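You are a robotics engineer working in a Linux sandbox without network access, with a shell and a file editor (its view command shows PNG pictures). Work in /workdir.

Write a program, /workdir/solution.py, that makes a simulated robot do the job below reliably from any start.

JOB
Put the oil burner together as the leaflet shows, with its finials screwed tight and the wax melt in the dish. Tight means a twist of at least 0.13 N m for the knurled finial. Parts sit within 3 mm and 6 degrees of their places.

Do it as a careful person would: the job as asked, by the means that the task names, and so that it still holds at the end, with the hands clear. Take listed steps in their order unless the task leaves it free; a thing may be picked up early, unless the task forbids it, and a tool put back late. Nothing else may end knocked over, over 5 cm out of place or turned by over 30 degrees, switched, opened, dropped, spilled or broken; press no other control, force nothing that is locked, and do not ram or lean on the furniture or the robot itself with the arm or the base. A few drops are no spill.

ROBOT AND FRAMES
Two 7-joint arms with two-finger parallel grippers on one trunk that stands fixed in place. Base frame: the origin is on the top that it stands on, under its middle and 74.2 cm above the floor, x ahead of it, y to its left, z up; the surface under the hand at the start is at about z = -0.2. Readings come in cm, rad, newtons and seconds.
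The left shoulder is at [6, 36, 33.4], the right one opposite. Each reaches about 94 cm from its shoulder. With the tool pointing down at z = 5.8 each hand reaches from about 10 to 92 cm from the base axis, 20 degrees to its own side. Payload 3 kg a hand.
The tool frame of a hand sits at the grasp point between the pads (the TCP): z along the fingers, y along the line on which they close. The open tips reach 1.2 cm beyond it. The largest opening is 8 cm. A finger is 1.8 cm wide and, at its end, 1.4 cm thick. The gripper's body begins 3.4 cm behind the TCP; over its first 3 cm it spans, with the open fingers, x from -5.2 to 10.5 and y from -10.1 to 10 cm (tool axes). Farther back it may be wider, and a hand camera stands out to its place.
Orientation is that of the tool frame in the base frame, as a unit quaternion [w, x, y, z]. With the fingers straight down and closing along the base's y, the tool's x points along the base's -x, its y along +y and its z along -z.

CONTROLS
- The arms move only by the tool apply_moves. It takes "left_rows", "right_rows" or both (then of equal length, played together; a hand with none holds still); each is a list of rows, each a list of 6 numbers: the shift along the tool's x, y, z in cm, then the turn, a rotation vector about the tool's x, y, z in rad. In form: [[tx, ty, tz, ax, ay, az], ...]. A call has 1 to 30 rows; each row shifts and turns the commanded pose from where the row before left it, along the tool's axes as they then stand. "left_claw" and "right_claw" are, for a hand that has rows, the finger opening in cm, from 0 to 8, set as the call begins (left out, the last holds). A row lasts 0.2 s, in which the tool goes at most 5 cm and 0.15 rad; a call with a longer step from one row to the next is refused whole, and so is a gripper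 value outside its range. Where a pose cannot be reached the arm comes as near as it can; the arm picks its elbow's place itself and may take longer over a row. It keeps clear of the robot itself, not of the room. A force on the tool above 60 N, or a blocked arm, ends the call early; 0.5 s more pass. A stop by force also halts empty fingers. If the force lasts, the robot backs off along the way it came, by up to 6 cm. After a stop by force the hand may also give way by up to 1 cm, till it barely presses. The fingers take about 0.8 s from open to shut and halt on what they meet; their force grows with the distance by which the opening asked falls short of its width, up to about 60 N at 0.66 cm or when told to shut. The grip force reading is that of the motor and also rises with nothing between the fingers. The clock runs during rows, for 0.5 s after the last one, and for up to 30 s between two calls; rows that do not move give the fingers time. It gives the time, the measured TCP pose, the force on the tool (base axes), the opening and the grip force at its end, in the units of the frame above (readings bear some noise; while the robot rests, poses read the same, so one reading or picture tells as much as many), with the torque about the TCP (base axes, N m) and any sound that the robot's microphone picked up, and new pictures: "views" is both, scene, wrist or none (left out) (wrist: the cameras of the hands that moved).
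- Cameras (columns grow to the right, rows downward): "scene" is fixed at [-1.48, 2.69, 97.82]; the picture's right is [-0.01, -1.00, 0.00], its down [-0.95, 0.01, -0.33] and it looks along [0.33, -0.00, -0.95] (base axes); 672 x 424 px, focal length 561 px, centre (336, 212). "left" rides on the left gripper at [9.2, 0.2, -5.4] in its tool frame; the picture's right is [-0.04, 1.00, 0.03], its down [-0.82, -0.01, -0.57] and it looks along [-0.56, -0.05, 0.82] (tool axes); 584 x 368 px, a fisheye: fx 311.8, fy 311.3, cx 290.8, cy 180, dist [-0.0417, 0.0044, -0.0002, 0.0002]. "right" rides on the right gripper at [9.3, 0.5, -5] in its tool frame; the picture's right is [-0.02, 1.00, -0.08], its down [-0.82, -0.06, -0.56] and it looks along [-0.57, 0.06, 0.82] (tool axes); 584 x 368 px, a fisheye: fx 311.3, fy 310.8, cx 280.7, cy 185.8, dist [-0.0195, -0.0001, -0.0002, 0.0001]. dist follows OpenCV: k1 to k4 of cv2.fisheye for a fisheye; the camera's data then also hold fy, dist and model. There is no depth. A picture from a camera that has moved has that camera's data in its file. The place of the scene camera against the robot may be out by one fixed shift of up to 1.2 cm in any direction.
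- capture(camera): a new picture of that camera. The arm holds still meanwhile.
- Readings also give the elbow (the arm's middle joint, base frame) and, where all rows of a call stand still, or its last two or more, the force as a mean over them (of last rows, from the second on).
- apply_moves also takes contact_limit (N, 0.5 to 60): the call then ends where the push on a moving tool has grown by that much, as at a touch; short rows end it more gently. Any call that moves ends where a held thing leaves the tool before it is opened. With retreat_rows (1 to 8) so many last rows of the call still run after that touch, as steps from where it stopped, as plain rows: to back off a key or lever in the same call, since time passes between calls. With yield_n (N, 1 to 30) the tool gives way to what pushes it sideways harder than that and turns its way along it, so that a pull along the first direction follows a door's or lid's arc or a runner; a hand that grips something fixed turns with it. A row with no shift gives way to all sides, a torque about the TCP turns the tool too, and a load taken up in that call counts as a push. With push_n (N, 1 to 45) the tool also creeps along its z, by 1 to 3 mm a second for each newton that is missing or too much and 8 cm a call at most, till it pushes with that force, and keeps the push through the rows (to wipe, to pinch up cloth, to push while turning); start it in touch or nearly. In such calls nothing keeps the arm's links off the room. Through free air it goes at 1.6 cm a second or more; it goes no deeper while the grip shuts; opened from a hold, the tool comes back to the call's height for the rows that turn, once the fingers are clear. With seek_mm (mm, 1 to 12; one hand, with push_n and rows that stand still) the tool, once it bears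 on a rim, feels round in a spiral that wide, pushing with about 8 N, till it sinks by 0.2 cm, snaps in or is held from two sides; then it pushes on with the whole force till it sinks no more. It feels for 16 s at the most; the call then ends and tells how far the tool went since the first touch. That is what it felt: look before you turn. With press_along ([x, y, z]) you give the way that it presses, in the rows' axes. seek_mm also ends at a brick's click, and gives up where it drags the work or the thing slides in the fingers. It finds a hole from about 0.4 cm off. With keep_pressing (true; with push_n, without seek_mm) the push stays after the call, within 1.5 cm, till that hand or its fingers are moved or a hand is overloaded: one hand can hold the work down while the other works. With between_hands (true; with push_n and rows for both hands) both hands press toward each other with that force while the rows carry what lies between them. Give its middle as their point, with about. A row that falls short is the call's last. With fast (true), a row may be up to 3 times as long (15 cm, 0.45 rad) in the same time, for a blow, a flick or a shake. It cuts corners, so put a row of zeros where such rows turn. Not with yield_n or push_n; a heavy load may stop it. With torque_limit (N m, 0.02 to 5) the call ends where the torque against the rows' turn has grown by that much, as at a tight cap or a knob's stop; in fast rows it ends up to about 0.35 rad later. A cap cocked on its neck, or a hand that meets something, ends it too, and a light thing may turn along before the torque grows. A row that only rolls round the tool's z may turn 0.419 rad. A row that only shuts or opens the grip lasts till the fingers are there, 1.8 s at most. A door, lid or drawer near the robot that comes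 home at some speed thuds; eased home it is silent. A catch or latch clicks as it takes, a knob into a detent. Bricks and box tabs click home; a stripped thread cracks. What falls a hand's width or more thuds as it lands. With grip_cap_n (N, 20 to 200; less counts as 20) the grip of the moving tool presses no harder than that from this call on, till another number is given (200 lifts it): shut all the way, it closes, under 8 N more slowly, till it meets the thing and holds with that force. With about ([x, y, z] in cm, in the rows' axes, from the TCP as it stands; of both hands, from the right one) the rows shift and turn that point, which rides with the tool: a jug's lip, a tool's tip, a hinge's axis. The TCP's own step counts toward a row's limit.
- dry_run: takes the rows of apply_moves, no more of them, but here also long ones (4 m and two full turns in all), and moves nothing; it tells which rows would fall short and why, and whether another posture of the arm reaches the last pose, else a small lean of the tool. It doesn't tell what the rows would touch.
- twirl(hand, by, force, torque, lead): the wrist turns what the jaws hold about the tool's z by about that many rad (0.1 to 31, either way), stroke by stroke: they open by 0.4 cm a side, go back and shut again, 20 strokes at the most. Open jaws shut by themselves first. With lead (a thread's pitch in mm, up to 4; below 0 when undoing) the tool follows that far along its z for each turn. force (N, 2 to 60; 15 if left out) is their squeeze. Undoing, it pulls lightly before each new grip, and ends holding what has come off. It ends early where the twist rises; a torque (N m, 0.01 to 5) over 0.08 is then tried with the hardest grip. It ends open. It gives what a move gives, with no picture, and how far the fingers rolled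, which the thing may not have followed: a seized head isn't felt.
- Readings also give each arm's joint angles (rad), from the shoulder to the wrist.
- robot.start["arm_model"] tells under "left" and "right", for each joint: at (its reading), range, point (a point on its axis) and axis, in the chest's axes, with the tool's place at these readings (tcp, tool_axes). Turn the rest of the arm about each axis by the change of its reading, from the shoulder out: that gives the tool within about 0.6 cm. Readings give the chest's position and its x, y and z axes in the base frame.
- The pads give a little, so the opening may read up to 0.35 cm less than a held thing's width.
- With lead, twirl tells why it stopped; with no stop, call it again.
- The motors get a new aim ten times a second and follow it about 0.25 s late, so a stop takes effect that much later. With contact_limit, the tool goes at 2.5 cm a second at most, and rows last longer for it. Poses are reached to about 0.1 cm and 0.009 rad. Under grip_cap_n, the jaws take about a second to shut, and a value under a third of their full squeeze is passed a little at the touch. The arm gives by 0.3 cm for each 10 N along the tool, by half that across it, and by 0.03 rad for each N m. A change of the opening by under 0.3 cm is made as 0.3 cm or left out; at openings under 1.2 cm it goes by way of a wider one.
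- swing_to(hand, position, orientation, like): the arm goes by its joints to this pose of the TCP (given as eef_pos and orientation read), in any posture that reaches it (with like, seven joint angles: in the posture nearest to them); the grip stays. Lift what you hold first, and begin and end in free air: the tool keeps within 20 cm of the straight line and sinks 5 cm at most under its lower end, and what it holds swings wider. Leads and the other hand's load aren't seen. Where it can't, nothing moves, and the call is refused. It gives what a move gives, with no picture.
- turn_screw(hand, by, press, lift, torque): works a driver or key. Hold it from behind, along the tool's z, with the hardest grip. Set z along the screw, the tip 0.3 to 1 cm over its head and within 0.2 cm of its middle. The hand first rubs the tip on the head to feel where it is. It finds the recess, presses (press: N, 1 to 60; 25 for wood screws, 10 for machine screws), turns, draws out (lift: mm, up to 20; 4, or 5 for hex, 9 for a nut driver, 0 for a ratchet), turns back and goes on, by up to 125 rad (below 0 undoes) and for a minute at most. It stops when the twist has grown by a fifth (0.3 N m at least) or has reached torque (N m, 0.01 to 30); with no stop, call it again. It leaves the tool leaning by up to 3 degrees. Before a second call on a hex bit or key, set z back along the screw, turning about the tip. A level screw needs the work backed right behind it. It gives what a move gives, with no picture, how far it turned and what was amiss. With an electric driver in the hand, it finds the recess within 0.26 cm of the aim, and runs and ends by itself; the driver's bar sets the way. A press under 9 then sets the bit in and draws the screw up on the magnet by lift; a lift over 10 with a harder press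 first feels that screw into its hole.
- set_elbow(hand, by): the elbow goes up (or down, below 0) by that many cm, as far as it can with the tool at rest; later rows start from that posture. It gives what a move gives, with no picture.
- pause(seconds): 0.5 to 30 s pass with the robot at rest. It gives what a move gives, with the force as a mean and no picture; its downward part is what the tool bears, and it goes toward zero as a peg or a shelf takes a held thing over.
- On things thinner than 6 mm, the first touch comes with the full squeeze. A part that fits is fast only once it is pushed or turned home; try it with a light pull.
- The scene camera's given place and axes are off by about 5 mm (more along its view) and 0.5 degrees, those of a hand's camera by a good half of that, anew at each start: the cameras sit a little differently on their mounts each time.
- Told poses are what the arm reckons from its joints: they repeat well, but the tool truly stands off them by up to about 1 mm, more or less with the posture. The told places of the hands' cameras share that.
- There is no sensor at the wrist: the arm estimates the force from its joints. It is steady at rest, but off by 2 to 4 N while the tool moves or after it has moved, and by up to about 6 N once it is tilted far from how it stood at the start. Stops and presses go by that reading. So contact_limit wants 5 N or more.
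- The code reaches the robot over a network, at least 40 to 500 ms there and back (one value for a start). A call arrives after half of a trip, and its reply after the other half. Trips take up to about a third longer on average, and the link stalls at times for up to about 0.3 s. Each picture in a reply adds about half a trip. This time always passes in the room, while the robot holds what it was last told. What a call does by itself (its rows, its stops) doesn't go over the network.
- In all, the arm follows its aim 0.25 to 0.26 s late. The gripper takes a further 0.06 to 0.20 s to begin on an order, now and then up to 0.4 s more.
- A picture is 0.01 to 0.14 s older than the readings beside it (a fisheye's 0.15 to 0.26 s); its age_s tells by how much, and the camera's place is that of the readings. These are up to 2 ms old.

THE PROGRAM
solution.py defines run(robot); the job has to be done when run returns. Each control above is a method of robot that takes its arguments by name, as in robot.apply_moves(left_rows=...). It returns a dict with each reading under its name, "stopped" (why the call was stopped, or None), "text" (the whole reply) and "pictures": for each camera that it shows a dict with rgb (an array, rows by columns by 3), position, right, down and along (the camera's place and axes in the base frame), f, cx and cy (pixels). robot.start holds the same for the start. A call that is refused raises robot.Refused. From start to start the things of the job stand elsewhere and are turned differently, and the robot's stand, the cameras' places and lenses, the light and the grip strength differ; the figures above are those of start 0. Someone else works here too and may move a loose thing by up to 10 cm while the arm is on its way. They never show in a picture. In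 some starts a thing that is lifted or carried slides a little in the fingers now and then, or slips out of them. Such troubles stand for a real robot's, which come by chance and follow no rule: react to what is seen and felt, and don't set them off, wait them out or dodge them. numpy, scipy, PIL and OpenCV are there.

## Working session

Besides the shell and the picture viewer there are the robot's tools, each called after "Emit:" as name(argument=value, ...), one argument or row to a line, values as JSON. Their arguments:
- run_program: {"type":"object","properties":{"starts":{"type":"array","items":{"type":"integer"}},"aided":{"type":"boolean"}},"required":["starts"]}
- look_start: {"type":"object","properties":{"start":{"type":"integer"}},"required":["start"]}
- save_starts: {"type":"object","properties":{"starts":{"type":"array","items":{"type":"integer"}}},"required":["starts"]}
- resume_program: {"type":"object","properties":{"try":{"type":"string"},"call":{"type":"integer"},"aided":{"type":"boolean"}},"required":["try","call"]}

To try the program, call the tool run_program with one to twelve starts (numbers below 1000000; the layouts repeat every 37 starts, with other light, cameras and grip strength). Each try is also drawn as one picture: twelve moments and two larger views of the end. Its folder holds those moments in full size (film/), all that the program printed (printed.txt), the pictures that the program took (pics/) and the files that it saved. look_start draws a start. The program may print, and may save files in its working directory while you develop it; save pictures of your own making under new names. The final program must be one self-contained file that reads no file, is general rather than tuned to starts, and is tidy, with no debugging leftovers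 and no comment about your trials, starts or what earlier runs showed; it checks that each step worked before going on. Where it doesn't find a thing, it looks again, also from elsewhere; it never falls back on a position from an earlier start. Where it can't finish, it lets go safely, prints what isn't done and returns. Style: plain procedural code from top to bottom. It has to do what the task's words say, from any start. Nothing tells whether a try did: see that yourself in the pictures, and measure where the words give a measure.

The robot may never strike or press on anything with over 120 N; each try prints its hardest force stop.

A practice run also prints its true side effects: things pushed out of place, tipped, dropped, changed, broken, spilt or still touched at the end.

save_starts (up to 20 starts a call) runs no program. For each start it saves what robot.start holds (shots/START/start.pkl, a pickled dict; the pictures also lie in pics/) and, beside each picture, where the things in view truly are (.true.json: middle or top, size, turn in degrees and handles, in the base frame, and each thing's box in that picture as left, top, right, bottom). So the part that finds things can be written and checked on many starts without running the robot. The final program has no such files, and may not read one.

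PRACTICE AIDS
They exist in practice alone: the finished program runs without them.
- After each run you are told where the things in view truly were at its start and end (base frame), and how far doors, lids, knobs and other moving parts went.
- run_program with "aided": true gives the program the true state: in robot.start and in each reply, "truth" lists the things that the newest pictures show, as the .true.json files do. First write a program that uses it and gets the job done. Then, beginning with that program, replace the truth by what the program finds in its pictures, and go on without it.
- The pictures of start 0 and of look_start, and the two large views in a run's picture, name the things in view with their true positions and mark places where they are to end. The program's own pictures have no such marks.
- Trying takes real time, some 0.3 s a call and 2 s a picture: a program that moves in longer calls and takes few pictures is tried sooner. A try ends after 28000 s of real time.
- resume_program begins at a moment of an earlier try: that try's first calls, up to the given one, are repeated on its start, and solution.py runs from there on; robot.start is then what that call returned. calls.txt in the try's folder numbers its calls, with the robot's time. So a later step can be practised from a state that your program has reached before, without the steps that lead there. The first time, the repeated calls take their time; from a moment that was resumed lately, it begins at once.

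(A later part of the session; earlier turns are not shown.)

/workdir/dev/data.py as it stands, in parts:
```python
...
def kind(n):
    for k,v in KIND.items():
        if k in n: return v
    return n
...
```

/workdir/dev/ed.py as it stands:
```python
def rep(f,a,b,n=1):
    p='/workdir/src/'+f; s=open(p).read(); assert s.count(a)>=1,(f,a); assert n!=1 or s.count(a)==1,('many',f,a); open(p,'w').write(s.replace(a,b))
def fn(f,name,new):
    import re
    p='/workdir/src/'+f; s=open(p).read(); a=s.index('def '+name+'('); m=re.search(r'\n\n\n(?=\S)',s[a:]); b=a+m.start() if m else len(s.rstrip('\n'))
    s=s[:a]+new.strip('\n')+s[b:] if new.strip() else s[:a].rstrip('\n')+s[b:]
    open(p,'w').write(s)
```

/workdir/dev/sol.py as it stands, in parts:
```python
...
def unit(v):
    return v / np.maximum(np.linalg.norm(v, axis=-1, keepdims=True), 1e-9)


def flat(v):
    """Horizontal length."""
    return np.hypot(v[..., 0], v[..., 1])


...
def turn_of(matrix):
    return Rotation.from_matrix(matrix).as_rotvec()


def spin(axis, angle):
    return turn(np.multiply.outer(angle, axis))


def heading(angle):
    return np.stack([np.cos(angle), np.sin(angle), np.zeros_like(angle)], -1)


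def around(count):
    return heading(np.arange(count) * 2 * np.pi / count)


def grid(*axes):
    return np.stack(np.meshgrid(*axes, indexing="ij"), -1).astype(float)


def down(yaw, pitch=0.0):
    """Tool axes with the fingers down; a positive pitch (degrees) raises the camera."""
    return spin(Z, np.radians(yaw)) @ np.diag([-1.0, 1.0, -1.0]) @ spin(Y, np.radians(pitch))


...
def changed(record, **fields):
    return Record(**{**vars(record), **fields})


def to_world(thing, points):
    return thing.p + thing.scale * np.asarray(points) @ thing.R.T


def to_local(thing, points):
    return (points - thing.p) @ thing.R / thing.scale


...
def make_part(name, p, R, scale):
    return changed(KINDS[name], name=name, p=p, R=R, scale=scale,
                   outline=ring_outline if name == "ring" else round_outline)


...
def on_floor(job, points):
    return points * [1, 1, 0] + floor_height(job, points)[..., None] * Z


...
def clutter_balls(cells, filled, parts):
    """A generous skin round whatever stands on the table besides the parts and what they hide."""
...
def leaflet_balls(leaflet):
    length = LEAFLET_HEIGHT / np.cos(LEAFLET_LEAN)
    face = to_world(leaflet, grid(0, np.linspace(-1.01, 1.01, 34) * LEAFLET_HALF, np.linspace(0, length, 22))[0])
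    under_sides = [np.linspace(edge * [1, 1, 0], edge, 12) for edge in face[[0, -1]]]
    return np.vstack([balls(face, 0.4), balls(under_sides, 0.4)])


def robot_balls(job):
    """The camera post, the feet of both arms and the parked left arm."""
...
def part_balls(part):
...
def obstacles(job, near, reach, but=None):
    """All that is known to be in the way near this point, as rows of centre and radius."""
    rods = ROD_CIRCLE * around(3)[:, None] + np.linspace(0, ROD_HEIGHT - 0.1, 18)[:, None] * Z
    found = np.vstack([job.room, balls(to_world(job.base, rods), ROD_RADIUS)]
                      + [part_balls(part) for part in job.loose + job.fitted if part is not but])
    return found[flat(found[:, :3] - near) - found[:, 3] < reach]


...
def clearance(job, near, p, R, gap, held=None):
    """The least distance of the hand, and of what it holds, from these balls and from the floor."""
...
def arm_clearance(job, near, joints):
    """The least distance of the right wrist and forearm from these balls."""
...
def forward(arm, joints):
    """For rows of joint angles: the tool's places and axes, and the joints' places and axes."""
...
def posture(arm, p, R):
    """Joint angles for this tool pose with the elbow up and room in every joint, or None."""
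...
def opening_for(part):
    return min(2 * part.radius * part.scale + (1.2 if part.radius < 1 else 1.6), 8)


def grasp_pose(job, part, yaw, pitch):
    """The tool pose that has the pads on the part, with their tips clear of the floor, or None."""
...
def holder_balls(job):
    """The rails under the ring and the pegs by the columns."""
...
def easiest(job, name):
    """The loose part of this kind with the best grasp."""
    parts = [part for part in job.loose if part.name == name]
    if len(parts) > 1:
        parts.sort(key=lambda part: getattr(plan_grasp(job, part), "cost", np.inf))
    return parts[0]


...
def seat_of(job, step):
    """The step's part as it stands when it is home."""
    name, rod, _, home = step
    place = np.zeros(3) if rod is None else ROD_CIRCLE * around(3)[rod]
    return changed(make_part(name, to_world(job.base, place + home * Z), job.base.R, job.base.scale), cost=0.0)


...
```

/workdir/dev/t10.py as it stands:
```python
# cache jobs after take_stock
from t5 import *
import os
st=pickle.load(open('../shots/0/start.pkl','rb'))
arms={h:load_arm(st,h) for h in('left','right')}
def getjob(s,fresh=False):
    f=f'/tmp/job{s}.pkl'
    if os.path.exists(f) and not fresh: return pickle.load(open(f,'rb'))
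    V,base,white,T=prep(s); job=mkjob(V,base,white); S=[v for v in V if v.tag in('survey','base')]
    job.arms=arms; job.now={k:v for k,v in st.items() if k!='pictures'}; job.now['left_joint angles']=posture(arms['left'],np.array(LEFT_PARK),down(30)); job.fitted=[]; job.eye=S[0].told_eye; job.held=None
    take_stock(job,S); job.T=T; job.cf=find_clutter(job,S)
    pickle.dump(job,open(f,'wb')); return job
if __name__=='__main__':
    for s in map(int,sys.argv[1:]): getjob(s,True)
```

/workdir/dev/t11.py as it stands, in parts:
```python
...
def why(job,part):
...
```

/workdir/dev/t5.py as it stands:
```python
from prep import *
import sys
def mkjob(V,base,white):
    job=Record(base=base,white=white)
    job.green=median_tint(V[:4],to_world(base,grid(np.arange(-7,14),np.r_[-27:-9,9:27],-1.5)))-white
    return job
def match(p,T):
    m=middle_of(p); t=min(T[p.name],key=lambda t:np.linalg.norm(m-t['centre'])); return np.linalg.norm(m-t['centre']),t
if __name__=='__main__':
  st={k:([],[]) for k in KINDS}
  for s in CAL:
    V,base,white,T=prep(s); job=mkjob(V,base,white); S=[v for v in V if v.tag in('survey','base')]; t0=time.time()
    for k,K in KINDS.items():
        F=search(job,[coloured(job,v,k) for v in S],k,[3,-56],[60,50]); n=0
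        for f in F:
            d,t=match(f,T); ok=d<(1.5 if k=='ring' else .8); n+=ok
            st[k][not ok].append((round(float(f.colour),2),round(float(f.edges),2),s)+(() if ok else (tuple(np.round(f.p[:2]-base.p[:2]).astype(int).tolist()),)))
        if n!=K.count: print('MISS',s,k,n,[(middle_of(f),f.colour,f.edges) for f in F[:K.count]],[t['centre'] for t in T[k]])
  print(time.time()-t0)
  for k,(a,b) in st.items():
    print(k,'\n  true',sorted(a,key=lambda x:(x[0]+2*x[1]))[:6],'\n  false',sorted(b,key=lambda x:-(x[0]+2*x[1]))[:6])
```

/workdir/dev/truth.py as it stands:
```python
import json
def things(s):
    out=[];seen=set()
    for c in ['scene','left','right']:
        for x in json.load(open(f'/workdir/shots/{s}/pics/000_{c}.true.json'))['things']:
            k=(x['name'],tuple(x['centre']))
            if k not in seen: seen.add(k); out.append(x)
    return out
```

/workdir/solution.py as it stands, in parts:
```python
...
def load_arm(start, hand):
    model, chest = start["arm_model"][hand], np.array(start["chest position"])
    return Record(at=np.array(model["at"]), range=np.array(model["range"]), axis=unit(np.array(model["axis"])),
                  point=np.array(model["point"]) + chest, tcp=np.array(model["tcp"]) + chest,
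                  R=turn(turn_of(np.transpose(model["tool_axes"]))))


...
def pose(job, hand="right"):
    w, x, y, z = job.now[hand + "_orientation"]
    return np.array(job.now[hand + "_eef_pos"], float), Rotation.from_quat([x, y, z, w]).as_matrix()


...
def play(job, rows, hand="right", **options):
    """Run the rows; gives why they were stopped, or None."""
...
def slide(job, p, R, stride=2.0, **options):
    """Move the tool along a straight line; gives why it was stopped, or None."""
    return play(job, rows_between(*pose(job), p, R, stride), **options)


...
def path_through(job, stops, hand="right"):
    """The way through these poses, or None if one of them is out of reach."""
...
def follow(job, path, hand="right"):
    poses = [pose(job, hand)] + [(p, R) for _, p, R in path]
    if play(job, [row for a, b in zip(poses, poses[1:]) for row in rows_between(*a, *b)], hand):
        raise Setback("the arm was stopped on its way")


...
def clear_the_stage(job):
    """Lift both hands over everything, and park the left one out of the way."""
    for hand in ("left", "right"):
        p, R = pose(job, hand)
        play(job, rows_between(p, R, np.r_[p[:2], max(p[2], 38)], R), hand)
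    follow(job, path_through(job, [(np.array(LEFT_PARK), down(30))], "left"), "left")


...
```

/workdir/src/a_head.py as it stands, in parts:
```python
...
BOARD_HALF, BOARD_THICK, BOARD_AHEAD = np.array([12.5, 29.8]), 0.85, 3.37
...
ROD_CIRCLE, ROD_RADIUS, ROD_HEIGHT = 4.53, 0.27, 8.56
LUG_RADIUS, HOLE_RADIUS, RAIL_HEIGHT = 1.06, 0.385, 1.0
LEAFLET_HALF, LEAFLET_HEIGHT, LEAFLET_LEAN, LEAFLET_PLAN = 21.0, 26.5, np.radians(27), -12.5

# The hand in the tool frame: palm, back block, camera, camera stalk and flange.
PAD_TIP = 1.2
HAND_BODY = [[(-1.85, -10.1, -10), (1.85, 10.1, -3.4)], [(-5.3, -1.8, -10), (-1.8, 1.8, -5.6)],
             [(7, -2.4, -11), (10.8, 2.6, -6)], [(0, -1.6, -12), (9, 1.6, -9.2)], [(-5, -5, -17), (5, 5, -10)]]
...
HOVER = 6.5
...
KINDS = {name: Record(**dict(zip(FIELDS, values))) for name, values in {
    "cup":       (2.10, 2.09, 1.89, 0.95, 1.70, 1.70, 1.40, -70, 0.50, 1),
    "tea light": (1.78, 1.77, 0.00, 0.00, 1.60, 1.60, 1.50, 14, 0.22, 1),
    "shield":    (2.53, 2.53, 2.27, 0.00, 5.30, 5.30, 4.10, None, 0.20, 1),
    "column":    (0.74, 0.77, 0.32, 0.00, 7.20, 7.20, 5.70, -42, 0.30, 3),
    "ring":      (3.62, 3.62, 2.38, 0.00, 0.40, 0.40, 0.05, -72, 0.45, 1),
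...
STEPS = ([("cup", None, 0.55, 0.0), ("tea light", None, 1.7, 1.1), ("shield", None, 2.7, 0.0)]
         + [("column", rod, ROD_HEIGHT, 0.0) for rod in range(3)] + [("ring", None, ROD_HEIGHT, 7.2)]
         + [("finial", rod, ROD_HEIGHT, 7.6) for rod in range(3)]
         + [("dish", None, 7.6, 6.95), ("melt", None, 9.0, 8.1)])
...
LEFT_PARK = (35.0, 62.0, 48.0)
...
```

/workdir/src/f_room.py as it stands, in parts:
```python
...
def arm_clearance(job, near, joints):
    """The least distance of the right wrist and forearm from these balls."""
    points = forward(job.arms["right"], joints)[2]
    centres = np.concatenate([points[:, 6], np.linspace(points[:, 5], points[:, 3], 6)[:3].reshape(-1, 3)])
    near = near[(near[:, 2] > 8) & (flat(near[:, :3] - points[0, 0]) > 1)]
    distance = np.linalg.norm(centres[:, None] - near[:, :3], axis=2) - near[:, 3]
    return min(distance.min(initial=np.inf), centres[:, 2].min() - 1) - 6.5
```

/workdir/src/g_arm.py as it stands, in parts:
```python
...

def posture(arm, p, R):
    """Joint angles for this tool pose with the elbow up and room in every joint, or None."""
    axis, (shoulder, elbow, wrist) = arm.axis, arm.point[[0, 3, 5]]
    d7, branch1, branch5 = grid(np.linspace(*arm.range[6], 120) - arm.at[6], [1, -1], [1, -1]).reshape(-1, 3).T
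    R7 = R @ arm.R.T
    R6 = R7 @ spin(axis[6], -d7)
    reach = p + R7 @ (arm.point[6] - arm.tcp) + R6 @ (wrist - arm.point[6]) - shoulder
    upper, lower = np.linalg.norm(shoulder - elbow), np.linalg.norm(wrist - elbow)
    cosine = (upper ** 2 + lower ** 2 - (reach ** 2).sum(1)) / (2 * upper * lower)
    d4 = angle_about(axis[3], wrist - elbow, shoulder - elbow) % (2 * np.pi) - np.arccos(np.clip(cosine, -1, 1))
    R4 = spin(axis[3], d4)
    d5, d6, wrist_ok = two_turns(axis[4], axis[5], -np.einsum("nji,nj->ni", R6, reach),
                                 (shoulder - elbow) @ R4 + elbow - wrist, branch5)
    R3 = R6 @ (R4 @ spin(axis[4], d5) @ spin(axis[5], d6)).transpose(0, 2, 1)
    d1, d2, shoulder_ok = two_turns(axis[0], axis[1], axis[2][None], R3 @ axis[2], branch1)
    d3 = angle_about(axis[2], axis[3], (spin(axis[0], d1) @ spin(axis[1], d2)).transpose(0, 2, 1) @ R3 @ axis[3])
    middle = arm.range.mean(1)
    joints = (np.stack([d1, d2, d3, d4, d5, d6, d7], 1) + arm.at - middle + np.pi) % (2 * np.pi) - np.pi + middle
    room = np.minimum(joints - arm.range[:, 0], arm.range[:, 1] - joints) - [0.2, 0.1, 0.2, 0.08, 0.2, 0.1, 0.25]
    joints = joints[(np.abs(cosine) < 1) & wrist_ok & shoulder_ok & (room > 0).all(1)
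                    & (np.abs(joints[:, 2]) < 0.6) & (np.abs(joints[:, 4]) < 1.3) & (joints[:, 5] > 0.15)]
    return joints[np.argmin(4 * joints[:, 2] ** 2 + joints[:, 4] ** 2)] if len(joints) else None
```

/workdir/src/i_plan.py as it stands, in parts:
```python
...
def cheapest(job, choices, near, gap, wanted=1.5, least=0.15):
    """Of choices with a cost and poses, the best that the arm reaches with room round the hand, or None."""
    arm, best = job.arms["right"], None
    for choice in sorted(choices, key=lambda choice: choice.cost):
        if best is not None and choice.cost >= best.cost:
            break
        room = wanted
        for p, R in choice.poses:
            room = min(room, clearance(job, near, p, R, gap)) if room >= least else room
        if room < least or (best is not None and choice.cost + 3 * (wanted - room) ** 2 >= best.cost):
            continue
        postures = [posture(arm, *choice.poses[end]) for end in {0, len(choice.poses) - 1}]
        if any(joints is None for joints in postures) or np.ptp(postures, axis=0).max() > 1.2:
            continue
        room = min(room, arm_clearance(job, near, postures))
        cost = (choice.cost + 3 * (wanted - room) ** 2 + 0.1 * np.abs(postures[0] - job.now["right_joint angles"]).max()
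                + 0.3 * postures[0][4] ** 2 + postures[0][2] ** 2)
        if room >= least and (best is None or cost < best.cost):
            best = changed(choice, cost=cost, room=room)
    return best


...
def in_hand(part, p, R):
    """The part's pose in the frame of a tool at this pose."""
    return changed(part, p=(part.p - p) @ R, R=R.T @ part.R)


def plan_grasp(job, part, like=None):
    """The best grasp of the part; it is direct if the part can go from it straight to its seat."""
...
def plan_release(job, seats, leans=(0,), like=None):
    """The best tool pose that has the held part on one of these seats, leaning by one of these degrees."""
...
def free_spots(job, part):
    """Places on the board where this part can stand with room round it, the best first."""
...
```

View /workdir/v/a.png

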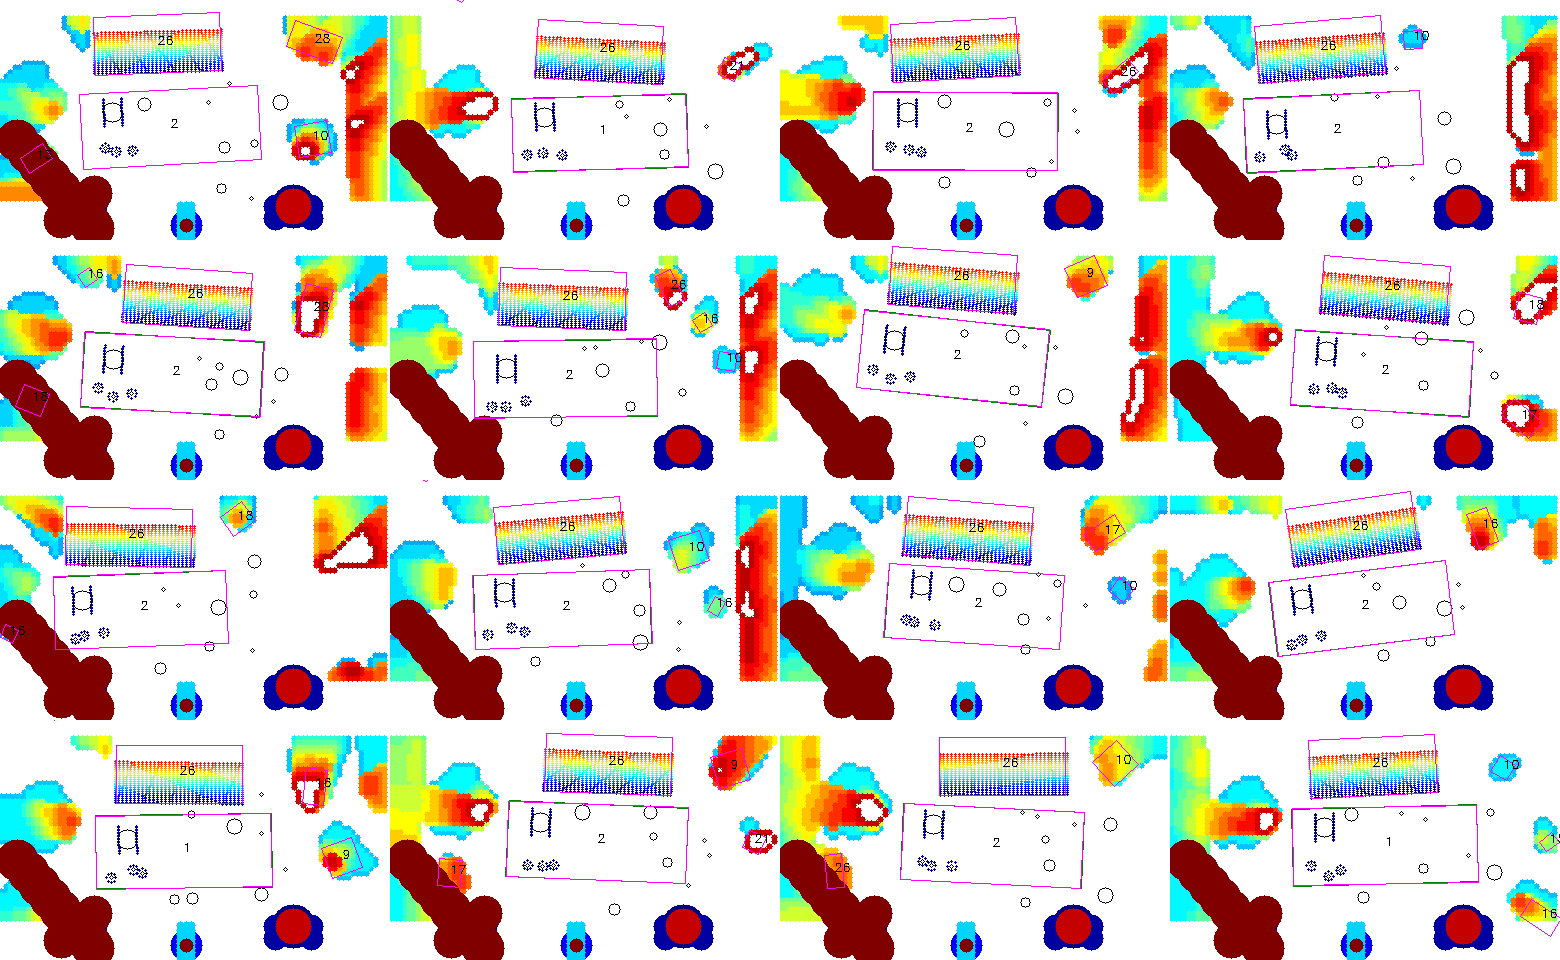

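```bash
cd /workdir/dev; sed -i 's/np.radians(27), -12.5/np.radians(27), -12.7/' ../src/a_head.py; python3 - <<'E'
from t10 import *
job=getjob(4); part=[p for p in job.loose if p.name=='finial' and p.p[0]>50][0]
print(to_local(job.leaflet,part.p))
groups=dict(leaf=leaflet_balls(job.leaflet),clut=clutter_balls(*job.cf,job.loose),parts=np.vstack([part_balls(p) for p in job.loose if p is not part]),floor=np.zeros((0,4)))
for yaw,pitch in ((0,-20),(0,-30),(20,-20),(30,-20),(180,30),(200,30),(90,0),(90,-10),(60,-20),(270,10),(240,20),(220,30)):
    g=grasp_pose(job,part,yaw,pitch)
    if g is None: print(yaw,pitch,'no pose'); continue
    p,R=g; qs=[posture(job.arms['right'],p-b*R[:,2],R) for b in (0,HOVER)]
    print(yaw,pitch,[q is not None for q in qs],{k:round(min(clearance(job,b,p-back*R[:,2],R,opening_for(part)) for back in (0,2,4,HOVER)),1) for k,b in groups.items()})
print(job.arms['right'].range.T)
E
```

```text
[  1.43 -24.76   0.73]
0 -20 [False, False] {'leaf': np.float64(-0.6), 'clut': np.float64(2.7), 'parts': np.float64(2.7), 'floor': np.float64(2.7)}
0 -30 [False, False] {'leaf': np.float64(-0.6), 'clut': np.float64(0.6), 'parts': np.float64(0.6), 'floor': np.float64(0.6)}
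20 -20 [False, False] {'leaf': np.float64(-0.5), 'clut': np.float64(2.7), 'parts': np.float64(2.7), 'floor': np.float64(2.7)}
30 -20 [False, False] {'leaf': np.float64(-0.1), 'clut': np.float64(1.3), 'parts': np.float64(2.4), 'floor': np.float64(2.7)}
180 30 [False, False] {'leaf': np.float64(-0.6), 'clut': np.float64(2.3), 'parts': np.float64(3.7), 'floor': np.float64(3.7)}
200 30 [False, False] {'leaf': np.float64(-0.7), 'clut': np.float64(2.8), 'parts': np.float64(2.9), 'floor': np.float64(3.0)}
90 0 [True, True] {'leaf': np.float64(-0.8), 'clut': np.float64(-1.6), 'parts': np.float64(4.1), 'floor': np.float64(4.1)}
90 -10 [True, True] {'leaf': np.float64(0.0), 'clut': np.float64(-2.1), 'parts': np.float64(3.8), 'floor': np.float64(3.8)}
60 -20 [False, True] {'leaf': np.float64(0.8), 'clut': np.float64(-1.6), 'parts': np.float64(2.7), 'floor': np.float64(3.3)}
270 10 [True, True] {'leaf': np.float64(-0.4), 'clut': np.float64(-2.1), 'parts': np.float64(3.8), 'floor': np.float64(3.8)}
240 20 [False, True] {'leaf': np.float64(-1.5), 'clut': np.float64(-1.6), 'parts': np.float64(2.7), 'floor': np.float64(3.3)}
220 30 [False, False] {'leaf': np.float64(-0.4), 'clut': np.float64(0.3), 'parts': np.float64(1.1), 'floor': np.float64(2.8)}
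[[-2.86 -1.73 -2.86  0.1  -2.86 -0.58 -3.65]
 [ 2.86  1.73  2.86  3.04  2.86  3.12  2.08]]
```

```bash
cd /workdir/dev; python3 - <<'E'
from ed import *
rep('g_arm.py',' & (joints[:, 5] > 0.15)]',']')
rep('i_plan.py','+ 0.3 * postures[0][4] ** 2 + postures[0][2] ** 2)','+ 0.3 * postures[0][4] ** 2 + postures[0][2] ** 2 + 3 * max(0.2 - postures[0][5], 0))')
E
cat > t12.py <<'E'
# planner on true layouts
from t11 import *
from truth import things
def truejob(s):
    Ts=things(s); K={}
    for t in Ts: K.setdefault(kind(t['name']),[]).append(t)
    b=[t for t in Ts if 'board' in t['name'] or 'jig' in t['name'] or kind(t['name'])=='base']
    b=max([t for t in Ts if 'size' in t and max(t['size'])>55],key=lambda t:max(t['size']))
    yaw=np.radians((b['yaw']+45)%90-45); R=spin(Z,yaw); z0=b['foot_top_z'][0]
    base=Record(p=np.r_[b['centre'][:2],z0+2.35]-R@[BOARD_AHEAD,0,0],R=R,scale=1.,bare=True)
    job=Record(base=base,arms=arms,now={k:v for k,v in st.items() if k!='pictures'},fitted=[],held=None,eye=np.array([9.3,.5,-5]),loose=[])
    job.now['left_joint angles']=posture(arms['left'],np.array(LEFT_PARK),down(30))
    l=K['leaflet'][0]; Rl=spin(Z,np.radians((l['yaw']+45)%90-45))
    job.leaflet=Record(p=np.r_[l['centre'][:2],z0]-9.65*Rl[:,0],R=Rl@spin(Y,LEAFLET_LEAN),scale=1.)
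    for k in KINDS:
        for t in K.get(k,[]):
            p=on_floor(job,np.array(t['centre'],float))
            if k=='ring': job.loose.append(make_part(k,p+Z,spin(Z,np.random.rand()*6),1.))
            else: job.loose.append(make_part(k,p,np.eye(3),1.))
    ground=on_floor(job,grid(np.arange(9,70,1.5),np.arange(-66,62,1.5),0)); cells=ground+np.arange(0,30,1.5)[:,None]*Z; filled=np.zeros(cells.shape[:3],bool)
    for k,ts in K.items():
        for o in ts:
            if k in KINDS or k in('base','leaflet') or o is b or 'size' not in o: continue
            filled|=(np.abs((cells-o['centre'])@spin(Z,np.radians(o.get('yaw') or 0)))<np.array(o['size'])/2+[0,0,8]).all(-1)
    filled|=cells[...,1]<-56
    job.cf=cells,filled; job.holders=holder_balls(job)
    job.room=np.vstack([robot_balls(job),leaflet_balls(job.leaflet),clutter_balls(cells,filled,job.loose),job.holders])
    return job
if __name__=='__main__':
  for s in map(int,sys.argv[1:]):
    try: job=truejob(s)
    except Exception as e: print(s,'skip',e); continue
    o=f'{s} n{len(job.loose)}:'
    for step in STEPS:
        if not any(p.name==step[0] for p in job.loose): continue
        p=easiest(job,step[0]); g=plan_grasp(job,p)
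        if g is None: print(s,'NONE',p.name,p.p); why(job,p)
        job.loose=[q for q in job.loose if q is not p]
        if g is not None:
            h=job.held=in_hand(p,*g.poses[0])
            if not g.direct or g.room<.5: o+=f' | {p.name}{p.p[:2].round()} r{g.room:.1f} p{np.degrees(np.arctan2(h.R[0,2],-h.R[2,2])):.0f}'
            try:
                if not g.direct:
                    r=plan_release(job,free_spots(job,h),(-20,-10,0,10,20)); q=make_part(p.name,r.seat.p,np.eye(3),1.); g=plan_grasp(job,q); o+=f'->{q.p[:2].round()}'+('' if g and g.direct else ' BAD')
                    job.held=in_hand(q,*g.poses[0])
                r=plan_release(job,[seat_of(job,step)])
                if r.room<.3: o+=f' [rel {p.name} {r.room:.2f}]'
            except Setback as e: o+=f' !!{e}'
        job.held=None; job.fitted.append(seat_of(job,step))
    print(o,flush=True)
E
(python3 t12.py $(seq 0 18) > /tmp/a.txt 2>&1 & python3 t12.py $(seq 19 36) > /tmp/b.txt 2>&1; wait); cat /tmp/a.txt /tmp/b.txt
```

```text
0 skip max() iterable argument is empty
1 skip max() iterable argument is empty
2 skip max() iterable argument is empty
3 skip max() iterable argument is empty
4 skip max() iterable argument is empty
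5 skip max() iterable argument is empty
6 n12: !!there is no room to put the cup down !!there is no room to put the tea light down !!there is no room to put the shield down | finial[ 16. -17.] r1.5 p30->[35. -7.] | melt[ 19. -26.] r1.5 p40->[35. -7.]
7 n12: | cup[10.  0.] r1.0 p-30->[ 35. -14.] !!there is no room to put the cup down | tea light[ 18. -14.] r1.5 p20->[ 35. -15.] !!there is no room to put the tea light down !!there is no room to put the shield down
8 skip max() iterable argument is empty
9 skip max() iterable argument is empty
10 n12: | cup[15.  7.] r1.5 p0->[ 32. -19.] !!there is no room to put the cup down | tea light[ 20. -18.] r1.5 p30->[38.  7.] !!there is no room to put the tea light down !!there is no room to put the shield down | melt[ 24. -35.] r1.5 p30->[35. -8.]
11 skip max() iterable argument is empty
12 skip max() iterable argument is empty
13 n12: | cup[ 8. -4.] r0.3 p50->[ 34. -13.] !!there is no room to put the cup down | tea light[ 25. -16.] r1.5 p20->[ 34. -10.] !!there is no room to put the tea light down !!there is no room to put the shield down | ring[43. 24.] r0.4 p0 | finial[ 14. -20.] r1.5 p30->[ 40. -11.] | dish[ 23. -33.] r1.5 p40->[ 39. -10.]
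14 skip max() iterable argument is empty
15 skip max() iterable argument is empty
16 skip max() iterable argument is empty
17 skip max() iterable argument is empty
18 skip max() iterable argument is empty
19 skip max() iterable argument is empty
20 skip max() iterable argument is empty
21 skip max() iterable argument is empty
22 skip max() iterable argument is empty
23 skip max() iterable argument is empty
24 skip max() iterable argument is empty
25 skip max() iterable argument is empty
26 skip max() iterable argument is empty
27 skip max() iterable argument is empty
28 skip max() iterable argument is empty
29 skip max() iterable argument is empty
30 skip max() iterable argument is empty
31 skip max() iterable argument is empty
32 skip max() iterable argument is empty
33 skip max() iterable argument is empty
34 skip max() iterable argument is empty
35 skip max() iterable argument is empty
36 n12: | cup[ 23. -18.] r1.4 p20->[ 25. -19.] BAD !!there is no room to put the cup down | tea light[ 13. -10.] r1.5 p20->[43. -2.] !!there is no room to put the tea light down | shield[ 17. -44.] r0.6 p50->[ 26. -18.] BAD !!there is no room to put the shield down | finial[ 24. -31.] r1.5 p30->[ 43. -17.]
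```

```bash
cd /workdir/dev; python3 - <<'E'
from t12 import *
print([ (t['name'],t.get('size'),t['centre'],t.get('yaw')) for t in things(0) if kind(t['name']) not in KINDS])
print([ (t['name'],t.get('size'),t['centre'],t.get('yaw')) for t in things(6) if kind(t['name']) not in KINDS])
print([len([t for t in things(s) if kind(t['name']) in KINDS]) for s in range(37)])
job=truejob(6)
for i in range(3):
  step=STEPS[i]; p=easiest(job,step[0])
  for pitch in (-15,-10,-5,0):
    job.held=in_hand(p,*grasp_pose(job,p,0,pitch)); seat=seat_of(job,step); near=obstacles(job,seat.p,8); near=near[near[:,2]>seat.p[2]+p.hold-.65]
    c=[(round(clearance(job,near,seat.p-R@job.held.p,R,2*p.radius+.6),2),yaw) for yaw in range(0,120,10) for R in [seat.R@down(yaw,pitch)]]
    print(p.name,pitch,sorted(c)[-3:])
  job.fitted.append(seat)
E
```

```text
[('oil burner leaflet', [42.0, 19.3, 26.5], [60.3, 9.4, 13.0], -88.0), ('clothes peg', [7.0, 1.0, 1.1], [86.8, -24.9, 11.3], 140.0), ('clothes peg jaw', None, [87.5, -24.3, 11.3], None), ('laundry detergent', [16.5, 9.2, 28.6], [61.0, -42.7, 14.1], 69.0)]
[('oil burner leaflet', [42.0, 19.3, 26.5], [58.4, 7.0, 12.3], -96.0), ('blue t-shirt', None, [48.5, 54.1, 1.8], None), ('green work board', [61.1, 25.6, 2.3], [33.3, 8.3, 0.1], -95.0), ('marble burner base', [12.3, 12.3, 10.3], [29.8, 8.6, 5.1], -95.0)]
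[12, 12, 12, 12, 12, 12, 12, 12, 12, 12, 12, 12, 12, 12, 12, 12, 11, 12, 12, 12, 12, 12, 12, 12, 12, 12, 12, 12, 12, 12, 12, 11, 12, 12, 12, 12, 12]
cup -15 [(np.float64(0.34), 50), (np.float64(0.34), 70), (np.float64(0.58), 60)]
cup -10 [(np.float64(0.1), 50), (np.float64(0.1), 70), (np.float64(0.81), 60)]
cup -5 [(np.float64(-0.23), 50), (np.float64(-0.23), 70), (np.float64(0.48), 60)]
cup 0 [(np.float64(-0.57), 50), (np.float64(-0.57), 70), (np.float64(0.15), 60)]Traceback (most recent call last):
  File "<stdin>", line 9, in <module>
TypeError: Value after * must be an iterable, not NoneType
```

```bash
cd /workdir/dev; python3 - <<'E'
from t12 import *
for s in list(CAL)[:8]:
    j=getjob(s); print([to_local(j.base,p.p).round(1)[:2] for p in j.loose if p.name in('ring','column')], to_local(j.base,j.leaflet.p).round(1), np.degrees(turn_of(j.base.R.T@j.leaflet.R@spin(Y,-LEAFLET_LEAN)))[2].round())
job=truejob(6); step=STEPS[0]; p=easiest(job,'cup'); g=plan_grasp(job,p); job.loose.remove(p); job.held=held=in_hand(p,*g.poses[0]); print(held.p,held.R)
seat=seat_of(job,step)
side = unit(np.cross(X, held.R[:, 2])); held = changed(held, R=np.c_[np.cross(side, held.R[:, 2]), side, held.R[:, 2]])
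R=seat.R@spin(Z,np.radians(60))@held.R.T; P=seat.p-R@held.p
near = obstacles(job, seat.p, 60); near = near[(near[:, 2] > seat.p[2] + held.hold - 0.65) | (flat(near[:, :3] - job.base.p) > 7)]
for up in (0,4): print(clearance(job,near,P+up*Z,R,4.8),posture(arms['right'],P+up*Z,R))
print(R, seat.R@down(60,-10))
E
```

```text
[array([ 9.4, 19. ]), array([-3.8, 13. ]), array([-3.8, 18.6]), array([-2.6, 22.2])] [22.   3.  -2.3] -2.0
[array([ 9.3, 18.7]), array([-3.9, 13. ]), array([-3.3, 25. ]), array([-3.1, 19.6])] [21.4 -0.2 -2.4] -5.0
[array([ 9.2, 18.9]), array([-3.5, 14.2]), array([-1.7, 24.2]), array([-2.7, 18.2])] [20.6  3.1 -2.4] 3.0
[array([ 6.8, 19. ]), array([-1.9, 16.5]), array([-4.1, 25.2]), array([-3.9, 14.3])] [21.6  2.6 -2.3] 1.0
[array([ 7.1, 19.9]), array([-3.8, 13. ]), array([-2.5, 24.2]), array([-5.2, 19.2])] [19.9 -3.6 -2.3] -0.0
[array([ 6.8, 19.2]), array([-3.8, 13. ]), array([-5.6, 24. ]), array([-5.7, 19.4])] [20.2  1.  -2.3] -3.0
[array([ 7.1, 19.3]), array([-2.9, 25.1]), array([-3.8, 13. ]), array([-5.2, 19.1])] [19.2  2.3 -2.3] 2.0
[array([ 9.5, 19.1]), array([-3.3, 22.5]), array([-3.9, 13. ]), array([-2.6, 16.4])] [21.7  0.6 -2.3] -2.0
[0.34 0.   2.08] [[ 0.93  0.34 -0.17]
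 [ 0.34 -0.94  0.  ]
 [-0.16 -0.06 -0.98]]
0.8054887092009659 [ 1.13  0.47 -0.05  2.44 -0.02  0.05  0.15]
0.9311705296326531 [ 1.09  0.35 -0.02  2.48 -0.09  0.14  0.2 ]
[[-0.56 -0.82  0.1 ]
 [-0.81  0.57  0.14]
 [-0.17  0.   -0.98]] [[-0.56 -0.82  0.1 ]
 [-0.81  0.57  0.14]
 [-0.17  0.   -0.98]]
```

```bash
cd /workdir/dev; python3 - <<'E'
from t12 import *
job=truejob(6); step=STEPS[0]; p=easiest(job,'cup'); g=plan_grasp(job,p); job.loose=[q for q in job.loose if q is not p]; job.held=held=in_hand(p,*g.poses[0])
seat=seat_of(job,step)
side = unit(np.cross(X, held.R[:, 2])); held = changed(held, R=np.c_[np.cross(side, held.R[:, 2]), side, held.R[:, 2]])
near = obstacles(job, seat.p, 60); near = near[(near[:, 2] > seat.p[2] + held.hold - 0.65) | (flat(near[:, :3] - job.base.p) > 7)]
for yaw in (60,180,300):
  R=seat.R@spin(Z,np.radians(yaw))@held.R.T; P=seat.p-R@held.p
  qs=[posture(arms['right'],P+up*Z,R) for up in (0,4)]; print(qs)
  if qs[0] is not None: print(arm_clearance(job,near,qs), forward(arms['right'],qs[0])[2][0]-P)
E
```

```text
[array([ 1.13,  0.47, -0.05,  2.44, -0.02,  0.05,  0.15]), array([ 1.09,  0.35, -0.02,  2.48, -0.09,  0.14,  0.2 ])]
-2.311841480577959 [[-23.92 -44.56  29.96]
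 [-23.92 -44.56  29.96]
 [-17.8  -31.64  58.15]
 [-14.31 -25.16  54.42]
 [ -5.88 -10.72  18.88]
 [ -5.88 -10.72  18.88]
 [ -1.    -1.42   9.85]]
[array([ 0.97,  0.48,  0.09,  2.29,  0.27,  0.46, -2.25]), array([ 1.03,  0.38,  0.03,  2.31,  0.29,  0.55, -2.25])]
-2.3118019546752127 [[-23.96 -44.58  29.96]
 [-23.96 -44.58  29.96]
 [-15.67 -32.43  57.93]
 [-12.15 -26.02  54.1 ]
 [ -2.45  -6.63  21.35]
 [ -2.45  -6.63  21.35]
 [  1.73  -0.15   9.85]]
[None, None]
```

```bash
cd /workdir/dev; python3 - <<'E'
from ed import *
rep('f_room.py','''    points = forward(job.arms["right"], joints)[2]
    centres = np.concatenate([points[:, 6], np.linspace(points[:, 5], points[:, 3], 6)[:3].reshape(-1, 3)])''','''    p, R, points, _ = forward(job.arms["right"], joints)
    centres = np.vstack([p - WRIST_BEHIND * R[..., 2], *np.linspace(points[:, 5], points[:, 3], 6)[:3]])''')
rep('a_head.py','PAD_TIP = 1.2\n','PAD_TIP, WRIST_BEHIND = 1.2, 21.0\n')
s=open('t12.py').read()
a=s.index("    b=[t for t in Ts if 'board'"); b=s.index("    job=Record(base")
s=s[:a]+'''    l=K['leaflet'][0]; z0=l['foot_top_z'][0]; b=([t for t in Ts if 'board' in t['name']]+[None])[0]
    if b is not None: R=spin(Z,np.radians((b['yaw']+45)%90-45)); P=np.r_[b['centre'][:2],z0+2.35]-R@[BOARD_AHEAD,0,0]
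    else:
        c=np.array(min(K['column'],key=lambda t:t['centre'][1])['centre']); R=spin(Z,np.radians((l['yaw']+45)%90-45)); P=np.r_[c[:2],z0+2.35]-R@[-3.8,13,0]
    base=Record(p=P,R=R,scale=1.,bare=True)
    if s in CAL: base=getjob(s).base
'''+s[b:]
open('t12.py','w').write(s)
E
(python3 t12.py $(seq 0 18) > /tmp/a.txt 2>&1 & python3 t12.py $(seq 19 36) > /tmp/b.txt 2>&1; wait); cat /tmp/a.txt /tmp/b.txt | sed 's/\. */ /g; s/\[ /[/g; s/ \]/]/g' | cut -c1-330
```

```text
0 n12: | tea light[12 -12] r1 5 p20->[40 -20] | finial[ 9 -22] r1 5 p40->[36 -7] | melt[27 -23] r1 5 p20->[43 -15]
1 n12: | cup[ 8 -16] r1 2 p30->[39 -24] | tea light[23 -30] r1 0 p50->[39 -5] | shield[32 -28] r1 5 p20->[31 -27] BAD !!there is no room to put the column down | ring[35 10] r0 5 p0 !!there is no room to put the ring down | dish[18 -46] r0 5 p50->[36 -27]
2 n12: | tea light[18 -22] r1 5 p30->[40 -6] | finial[21 -28] r1 5 p40->[41 -18] [rel melt 0 06]
3 n12: | tea light[14 -14] r1 5 p20->[43 -18] | finial[26 -32] r1 5 p30->[44 -18] | finial[22 -28] r1 5 p40->[41 -19] | melt[54 -18] r1 0 p-20->[36 -7]
4 NONE finial [52 2  -13 5   -0 04]
    n 266
     (30, -20, {'leaf': 0 1, 'clut': 0 1})
     (20, -20, {'leaf': -0 1})
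     (20, -10, {'leaf': -0 2, 'clut': 0 6})
     (0, -30, {'robot': 0 6, 'leaf': -0 4, 'clut': 0 6, 'hold': 0 6, 'parts': 0 6, 'floor': 0 6})
4 n12: | finial[15 -19] r1 5 p30->[41 -13] | dish[19 -32] r1 5 p50->[40 -11]
5 n12: | cup[30 6] r0 9 p20->[40 -27] | tea light[13 -18] r1 5 p30->[40 -25] | dish[20 -39] r1 5 p40->[39 -21]
6 n12: | finial[16 -17] r1 5 p30->[35 -7] | melt[19 -26] r1 5 p40->[35 -7]
7 n12: | cup[10 0] r1 1 p-30->[35 -14] | tea light[18 -14] r1 5 p20->[35 -15]
8 n12: | tea light[10 -11] r1 5 p30->[24 -10] | shield[30 -32] r1 5 p20->[21 -9] | finial[21 -29] r1 5 p40->[23 -7] | finial[16 -24] r1 5 p40->[23 -7]
9 n12: | cup[15 -19] r1 5 p30->[41 -26] | tea light[22 -16] r1 5 p20->[43 -9] | finial[24 -40] r1 5 p30->[44 -10]
10 n12: | cup[15 7] r1 5 p0->[32 -20] | tea light[20 -18] r1 5 p30->[32 -20] | melt[24 -35] r1 5 p30->[35 -8]
11 n12: | shield[21 -17] r1 5 p30->[41 -6] | finial[26 -28] r1 5 p30->[42 -13]
12 n12: | cup[15 -15] r1 5 p20->[29 -12] | shield[33 -33] r1 5 p20->[30 -11] | melt[24 -34] r1 5 p30->[38 -9]
13 n12: | cup[8 -4] r0 7 p50->[34 -11] | tea light[25 -16] r1 5 p20->[31 -10] | finial[14 -20] r1 5 p30->[40 -12] | dish[23 -33] r1 5 p40->[39 -11] [rel melt 0 13]
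14 n12: | shield[12 -24] r1 5 p50->[24 -1] | dish[30 -23] r1 5 p20->[39 -10]
15 n12: | cup[27 -28] r1 5 p30->[28 -34] BAD !!there is no room to put the cup down | tea light[14 -20] r1 5 p40->[42 -3] !!there is no room to put the column down !!there is no room to put the column down | dish[17 -46] r0 2 p50->[26 -22] BAD
16 n11: | tea light[26 -22] r1 5 p20->[38 -32] !!there is no room to put the column down | melt[30 -46] r1 5 p30->[39 -12]
17 n12: | finial[18 -22] r1 5 p30->[29 1]
18 n12: | finial[28 -34] r1 4 p30->[35 -7] | finial[18 -34] r1 2 p50->[39 -10] | dish[21 -22] r1 5 p30->[35 -9]
19 NONE finial [30 -37 6  -0 9]
    n 0
19 n12: | tea light[26 -23] r1 5 p20->[43 -33] !!there is no room to put the column down | dish[24 -46] r1 5 p40->[42 -32]
20 n12: | finial[23 -25] r1 5 p30->[39 -10]
21 n12: | tea light[19 -20] r1 5 p30->[29 -17]
22 n12: | tea light[20 -16] r1 5 p20->[43 -29] !!there is no room to put the ring down | finial[28 -31] r1 5 p30->[47 -27] | finial[21 -36] r1 5 p40->[47 -30]
23 n12: | tea light[10 -2] r0 9 p40->[25 -6] | melt[22 -31] r1 5 p40->[34 -6]
24 n12: | tea light[21 -25] r1 5 p30->[43 -21] | dish[32 -29] r1 5 p20->[42 -17]
25 n12: | tea light[10 3] r0 6 p-30->[24 -5] | shield[13 -17] r1 5 p40->[24 -4] | finial[17 -24] r1 5 p40->[33 -6] | melt[26 -26] r1 5 p30->[36 -5]
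26 n12: | ring[36 22] r0 5 p0 | dish[12 -23] r1 5 p50->[36 -14] | melt[26 -23] r1 5 p20->[39 -12]
27 n12: | finial[23 -22] r1 5 p30->[38 -8] | finial[11 -22] r1 5 p40->[38 -8] | dish[29 -32] r1 5 p20->[39 -10]
28 n12: | cup[12 3] r0 3 p-10 | tea light[18 -19] r1 5 p30->[36 9]
29 n12: | cup[19 -12] r1 5 p20->[21 -7] | finial[27 -30] r1 5 p30->[32 -5] | dish[18 -32] r1 5 p50->[32 -10]
30 n12: | shield[17 -25] r1 5 p50->[26 -13] | finial[25 -33] r1 5 p30->[41 -26] !!there is no room to put the dish down
31 n11: | cup[24 -16] r1 5 p20->[42 -16] | shield[28 -38] r1 5 p30->[26 -23] BAD !!there is no room to put the shield down
32 n12: | melt[15 -21] r1 5 p40->[35 -5]
33 n12: | cup[12 -13] r1 5 p20->[28 -21] BAD !!there is no room to put the cup down | tea light[28 -31] r1 5 p30->[43 -13] | ring[40 12] r0 3 p0 | finial[30 -44] r1 5 p30->[43 -35] | finial[20 -37] r1 5 p40->[40 -34]
34 n12: | finial[52 -20] r1 4 p-30->[40 -20]
35 skip 'leaflet'
36 n12: | cup[23 -18] r1 5 p20->[25 -19] BAD !!there is no room to put the cup down | tea light[13 -10] r1 5 p20->[43 -2] | shield[17 -44] r0 6 p50->[26 -18] BAD | finial[24 -31] r1 5 p30->[43 -17]
```

```bash
cd /workdir/dev; python3 - <<'E'
from t12 import *
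A=arms['right']
o=[]
for s in range(37):
    if s==35: continue
    j=truejob(s); r=to_world(j.base,ROD_CIRCLE*around(3)); o.append((round(float(flat(r-A.point[0]).min()),1),s,j.base.p[:2].round().tolist()))
print(sorted(o)[:10],sorted(o)[-2:])
import inspect,re,load
src=open('/workdir/src/g_arm.py').read(); src=src[src.index('def posture'):]
for q4m,q3,q5 in ((.08,.6,1.3),(.03,.6,1.3),(0,.6,1.3),(.08,1.2,1.6),(.03,1.2,1.6),(.03,3,2)):
    g=dict(globals()); exec(src.replace('0.08',str(q4m)).replace('< 0.6','< %g'%q3).replace('< 1.3','< %g'%q5),g); P=g['posture']
    out=[]
    for z in (2,6,11,16,22):
        for r in np.arange(15,40,.25):
            q=P(A,np.r_[A.point[0,:2]+r*heading(.8)[:2],z],down(60))
            if q is not None: out.append((z,float(r))); qq=q if z==11 else None; print('     ',q) if z==11 else 0; break
    print(q4m,q3,q5,out)
E
```

```text
[(30.1, 16, [27.0, -9.0]), (30.8, 1, [27.0, -8.0]), (32.2, 15, [30.0, -8.0]), (32.3, 19, [29.0, -8.0]), (33.7, 33, [31.0, -7.0]), (35.5, 36, [31.0, -5.0]), (36.2, 24, [29.0, -2.0]), (36.3, 5, [29.0, -3.0]), (36.3, 21, [29.0, -3.0]), (37.2, 22, [32.0, -4.0])] [(50.6, 32, [25.0, 16.0]), (51.2, 17, [28.0, 15.0])]
      [ 0.41 -0.14  0.44  2.96  0.19  0.31 -0.38]
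0.08 0.6 1.3 [(2, 26.0), (6, 30.75), (11, 32.5), (16, 32.0), (22, 30.25)]
      [ 1.23 -0.19 -0.53  3.01 -0.31  0.31 -0.04]
0.03 0.6 1.3 [(2, 25.5), (6, 29.25), (11, 30.75), (16, 30.25), (22, 28.25)]
      [ 1.16 -0.21 -0.46  3.04 -0.31  0.31 -0.04]
0 0.6 1.3 [(2, 24.75), (6, 28.25), (11, 29.75), (16, 29.25), (22, 27.25)]
      [ 1.75 -0.29 -1.16  2.95 -0.73  0.4   0.25]
0.08 1.2 1.6 [(2, 23.75), (6, 27.75), (11, 31.25), (16, 29.75), (22, 26.75)]
      [ 1.68 -0.38 -1.16  3.   -0.9   0.45  0.35]
0.03 1.2 1.6 [(2, 22.75), (6, 26.25), (11, 29.0), (16, 28.0), (22, 25.0)]
      [-1.33  1.59  1.49  3.01 -1.66  1.58  0.63]
0.03 3 2 [(2, 19.25), (6, 19.0), (11, 26.75), (16, 26.75), (22, 25.0)]
```

```bash
cd /workdir; cat src/[a-z]_*.py > solution.py; cat >> solution.py <<'E'

def run(robot):
    np.set_printoptions(precision=2, suppress=True, linewidth=200)
    job = Record(robot=robot, now=dict(robot.start), arms={hand: load_arm(robot.start, hand) for hand in ("left", "right")}, held=None)
    clear_the_stage(job); A=job.arms['right']
    at=lambda r,z: np.r_[A.point[0,:2]+r*heading(.8)[:2],z]
    def rep(tag,p,R): print(tag,np.array(job.now['right_joint angles']),pose(job)[0]-p,np.degrees(turn_of(R.T@pose(job)[1])).round(1),round(job.now['clock'],1),'OOR' if 'out of reach' in job.now['text'] else '',np.array(job.now['right_wrist_force']).round())
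    R=down(60)
    follow(job,path_through(job,[(at(38,30),R),(at(36,11),R)])); rep('36',at(36,11),R)
    for r in (33,31,30,29,28,27,26):
        slide(job,at(r,11),R,.5); rep(r,at(r,11),R)
    slide(job,at(30,11),R,1); rep(30,at(30,11),R)
    for ang in (-3.3,1.7,-3.3,0):
        by=ang-job.now['right_joint angles'][6]; n=int(abs(by)/.4)+1; R=R@spin(Z,by)
        play(job,[np.r_[np.zeros(5),by/n]]*n); rep('roll',at(30,11),R)
    slide(job,at(30,24),R,2); rep('up',at(30,24),R)
    slide(job,at(40,24),R,2); rep('out',at(40,24),R)
    for p,R in (((45,-22,14),down(20,-20)),((45,-22,10),down(20,-30)),((40,-22,10),down(20,-35)),((40,-22,10),down(50,-30)),((40,-22,16),down(0,20)),((20,-15,20),down(0,20)),((10,-6,18),down(40,30)),((8,-5.5,9),down(70,30)),((8,-4.4,4),down(70,30)),((20,-15,20),down(0,20))):
        p=np.array(p,float); path=path_through(job,[(p,R)])
        if path is None: print('none',p); continue
        try: follow(job,path)
        except Setback as e: print(e)
        rep(path[-1][0],p,R)
E
```

```text
(no output)
```

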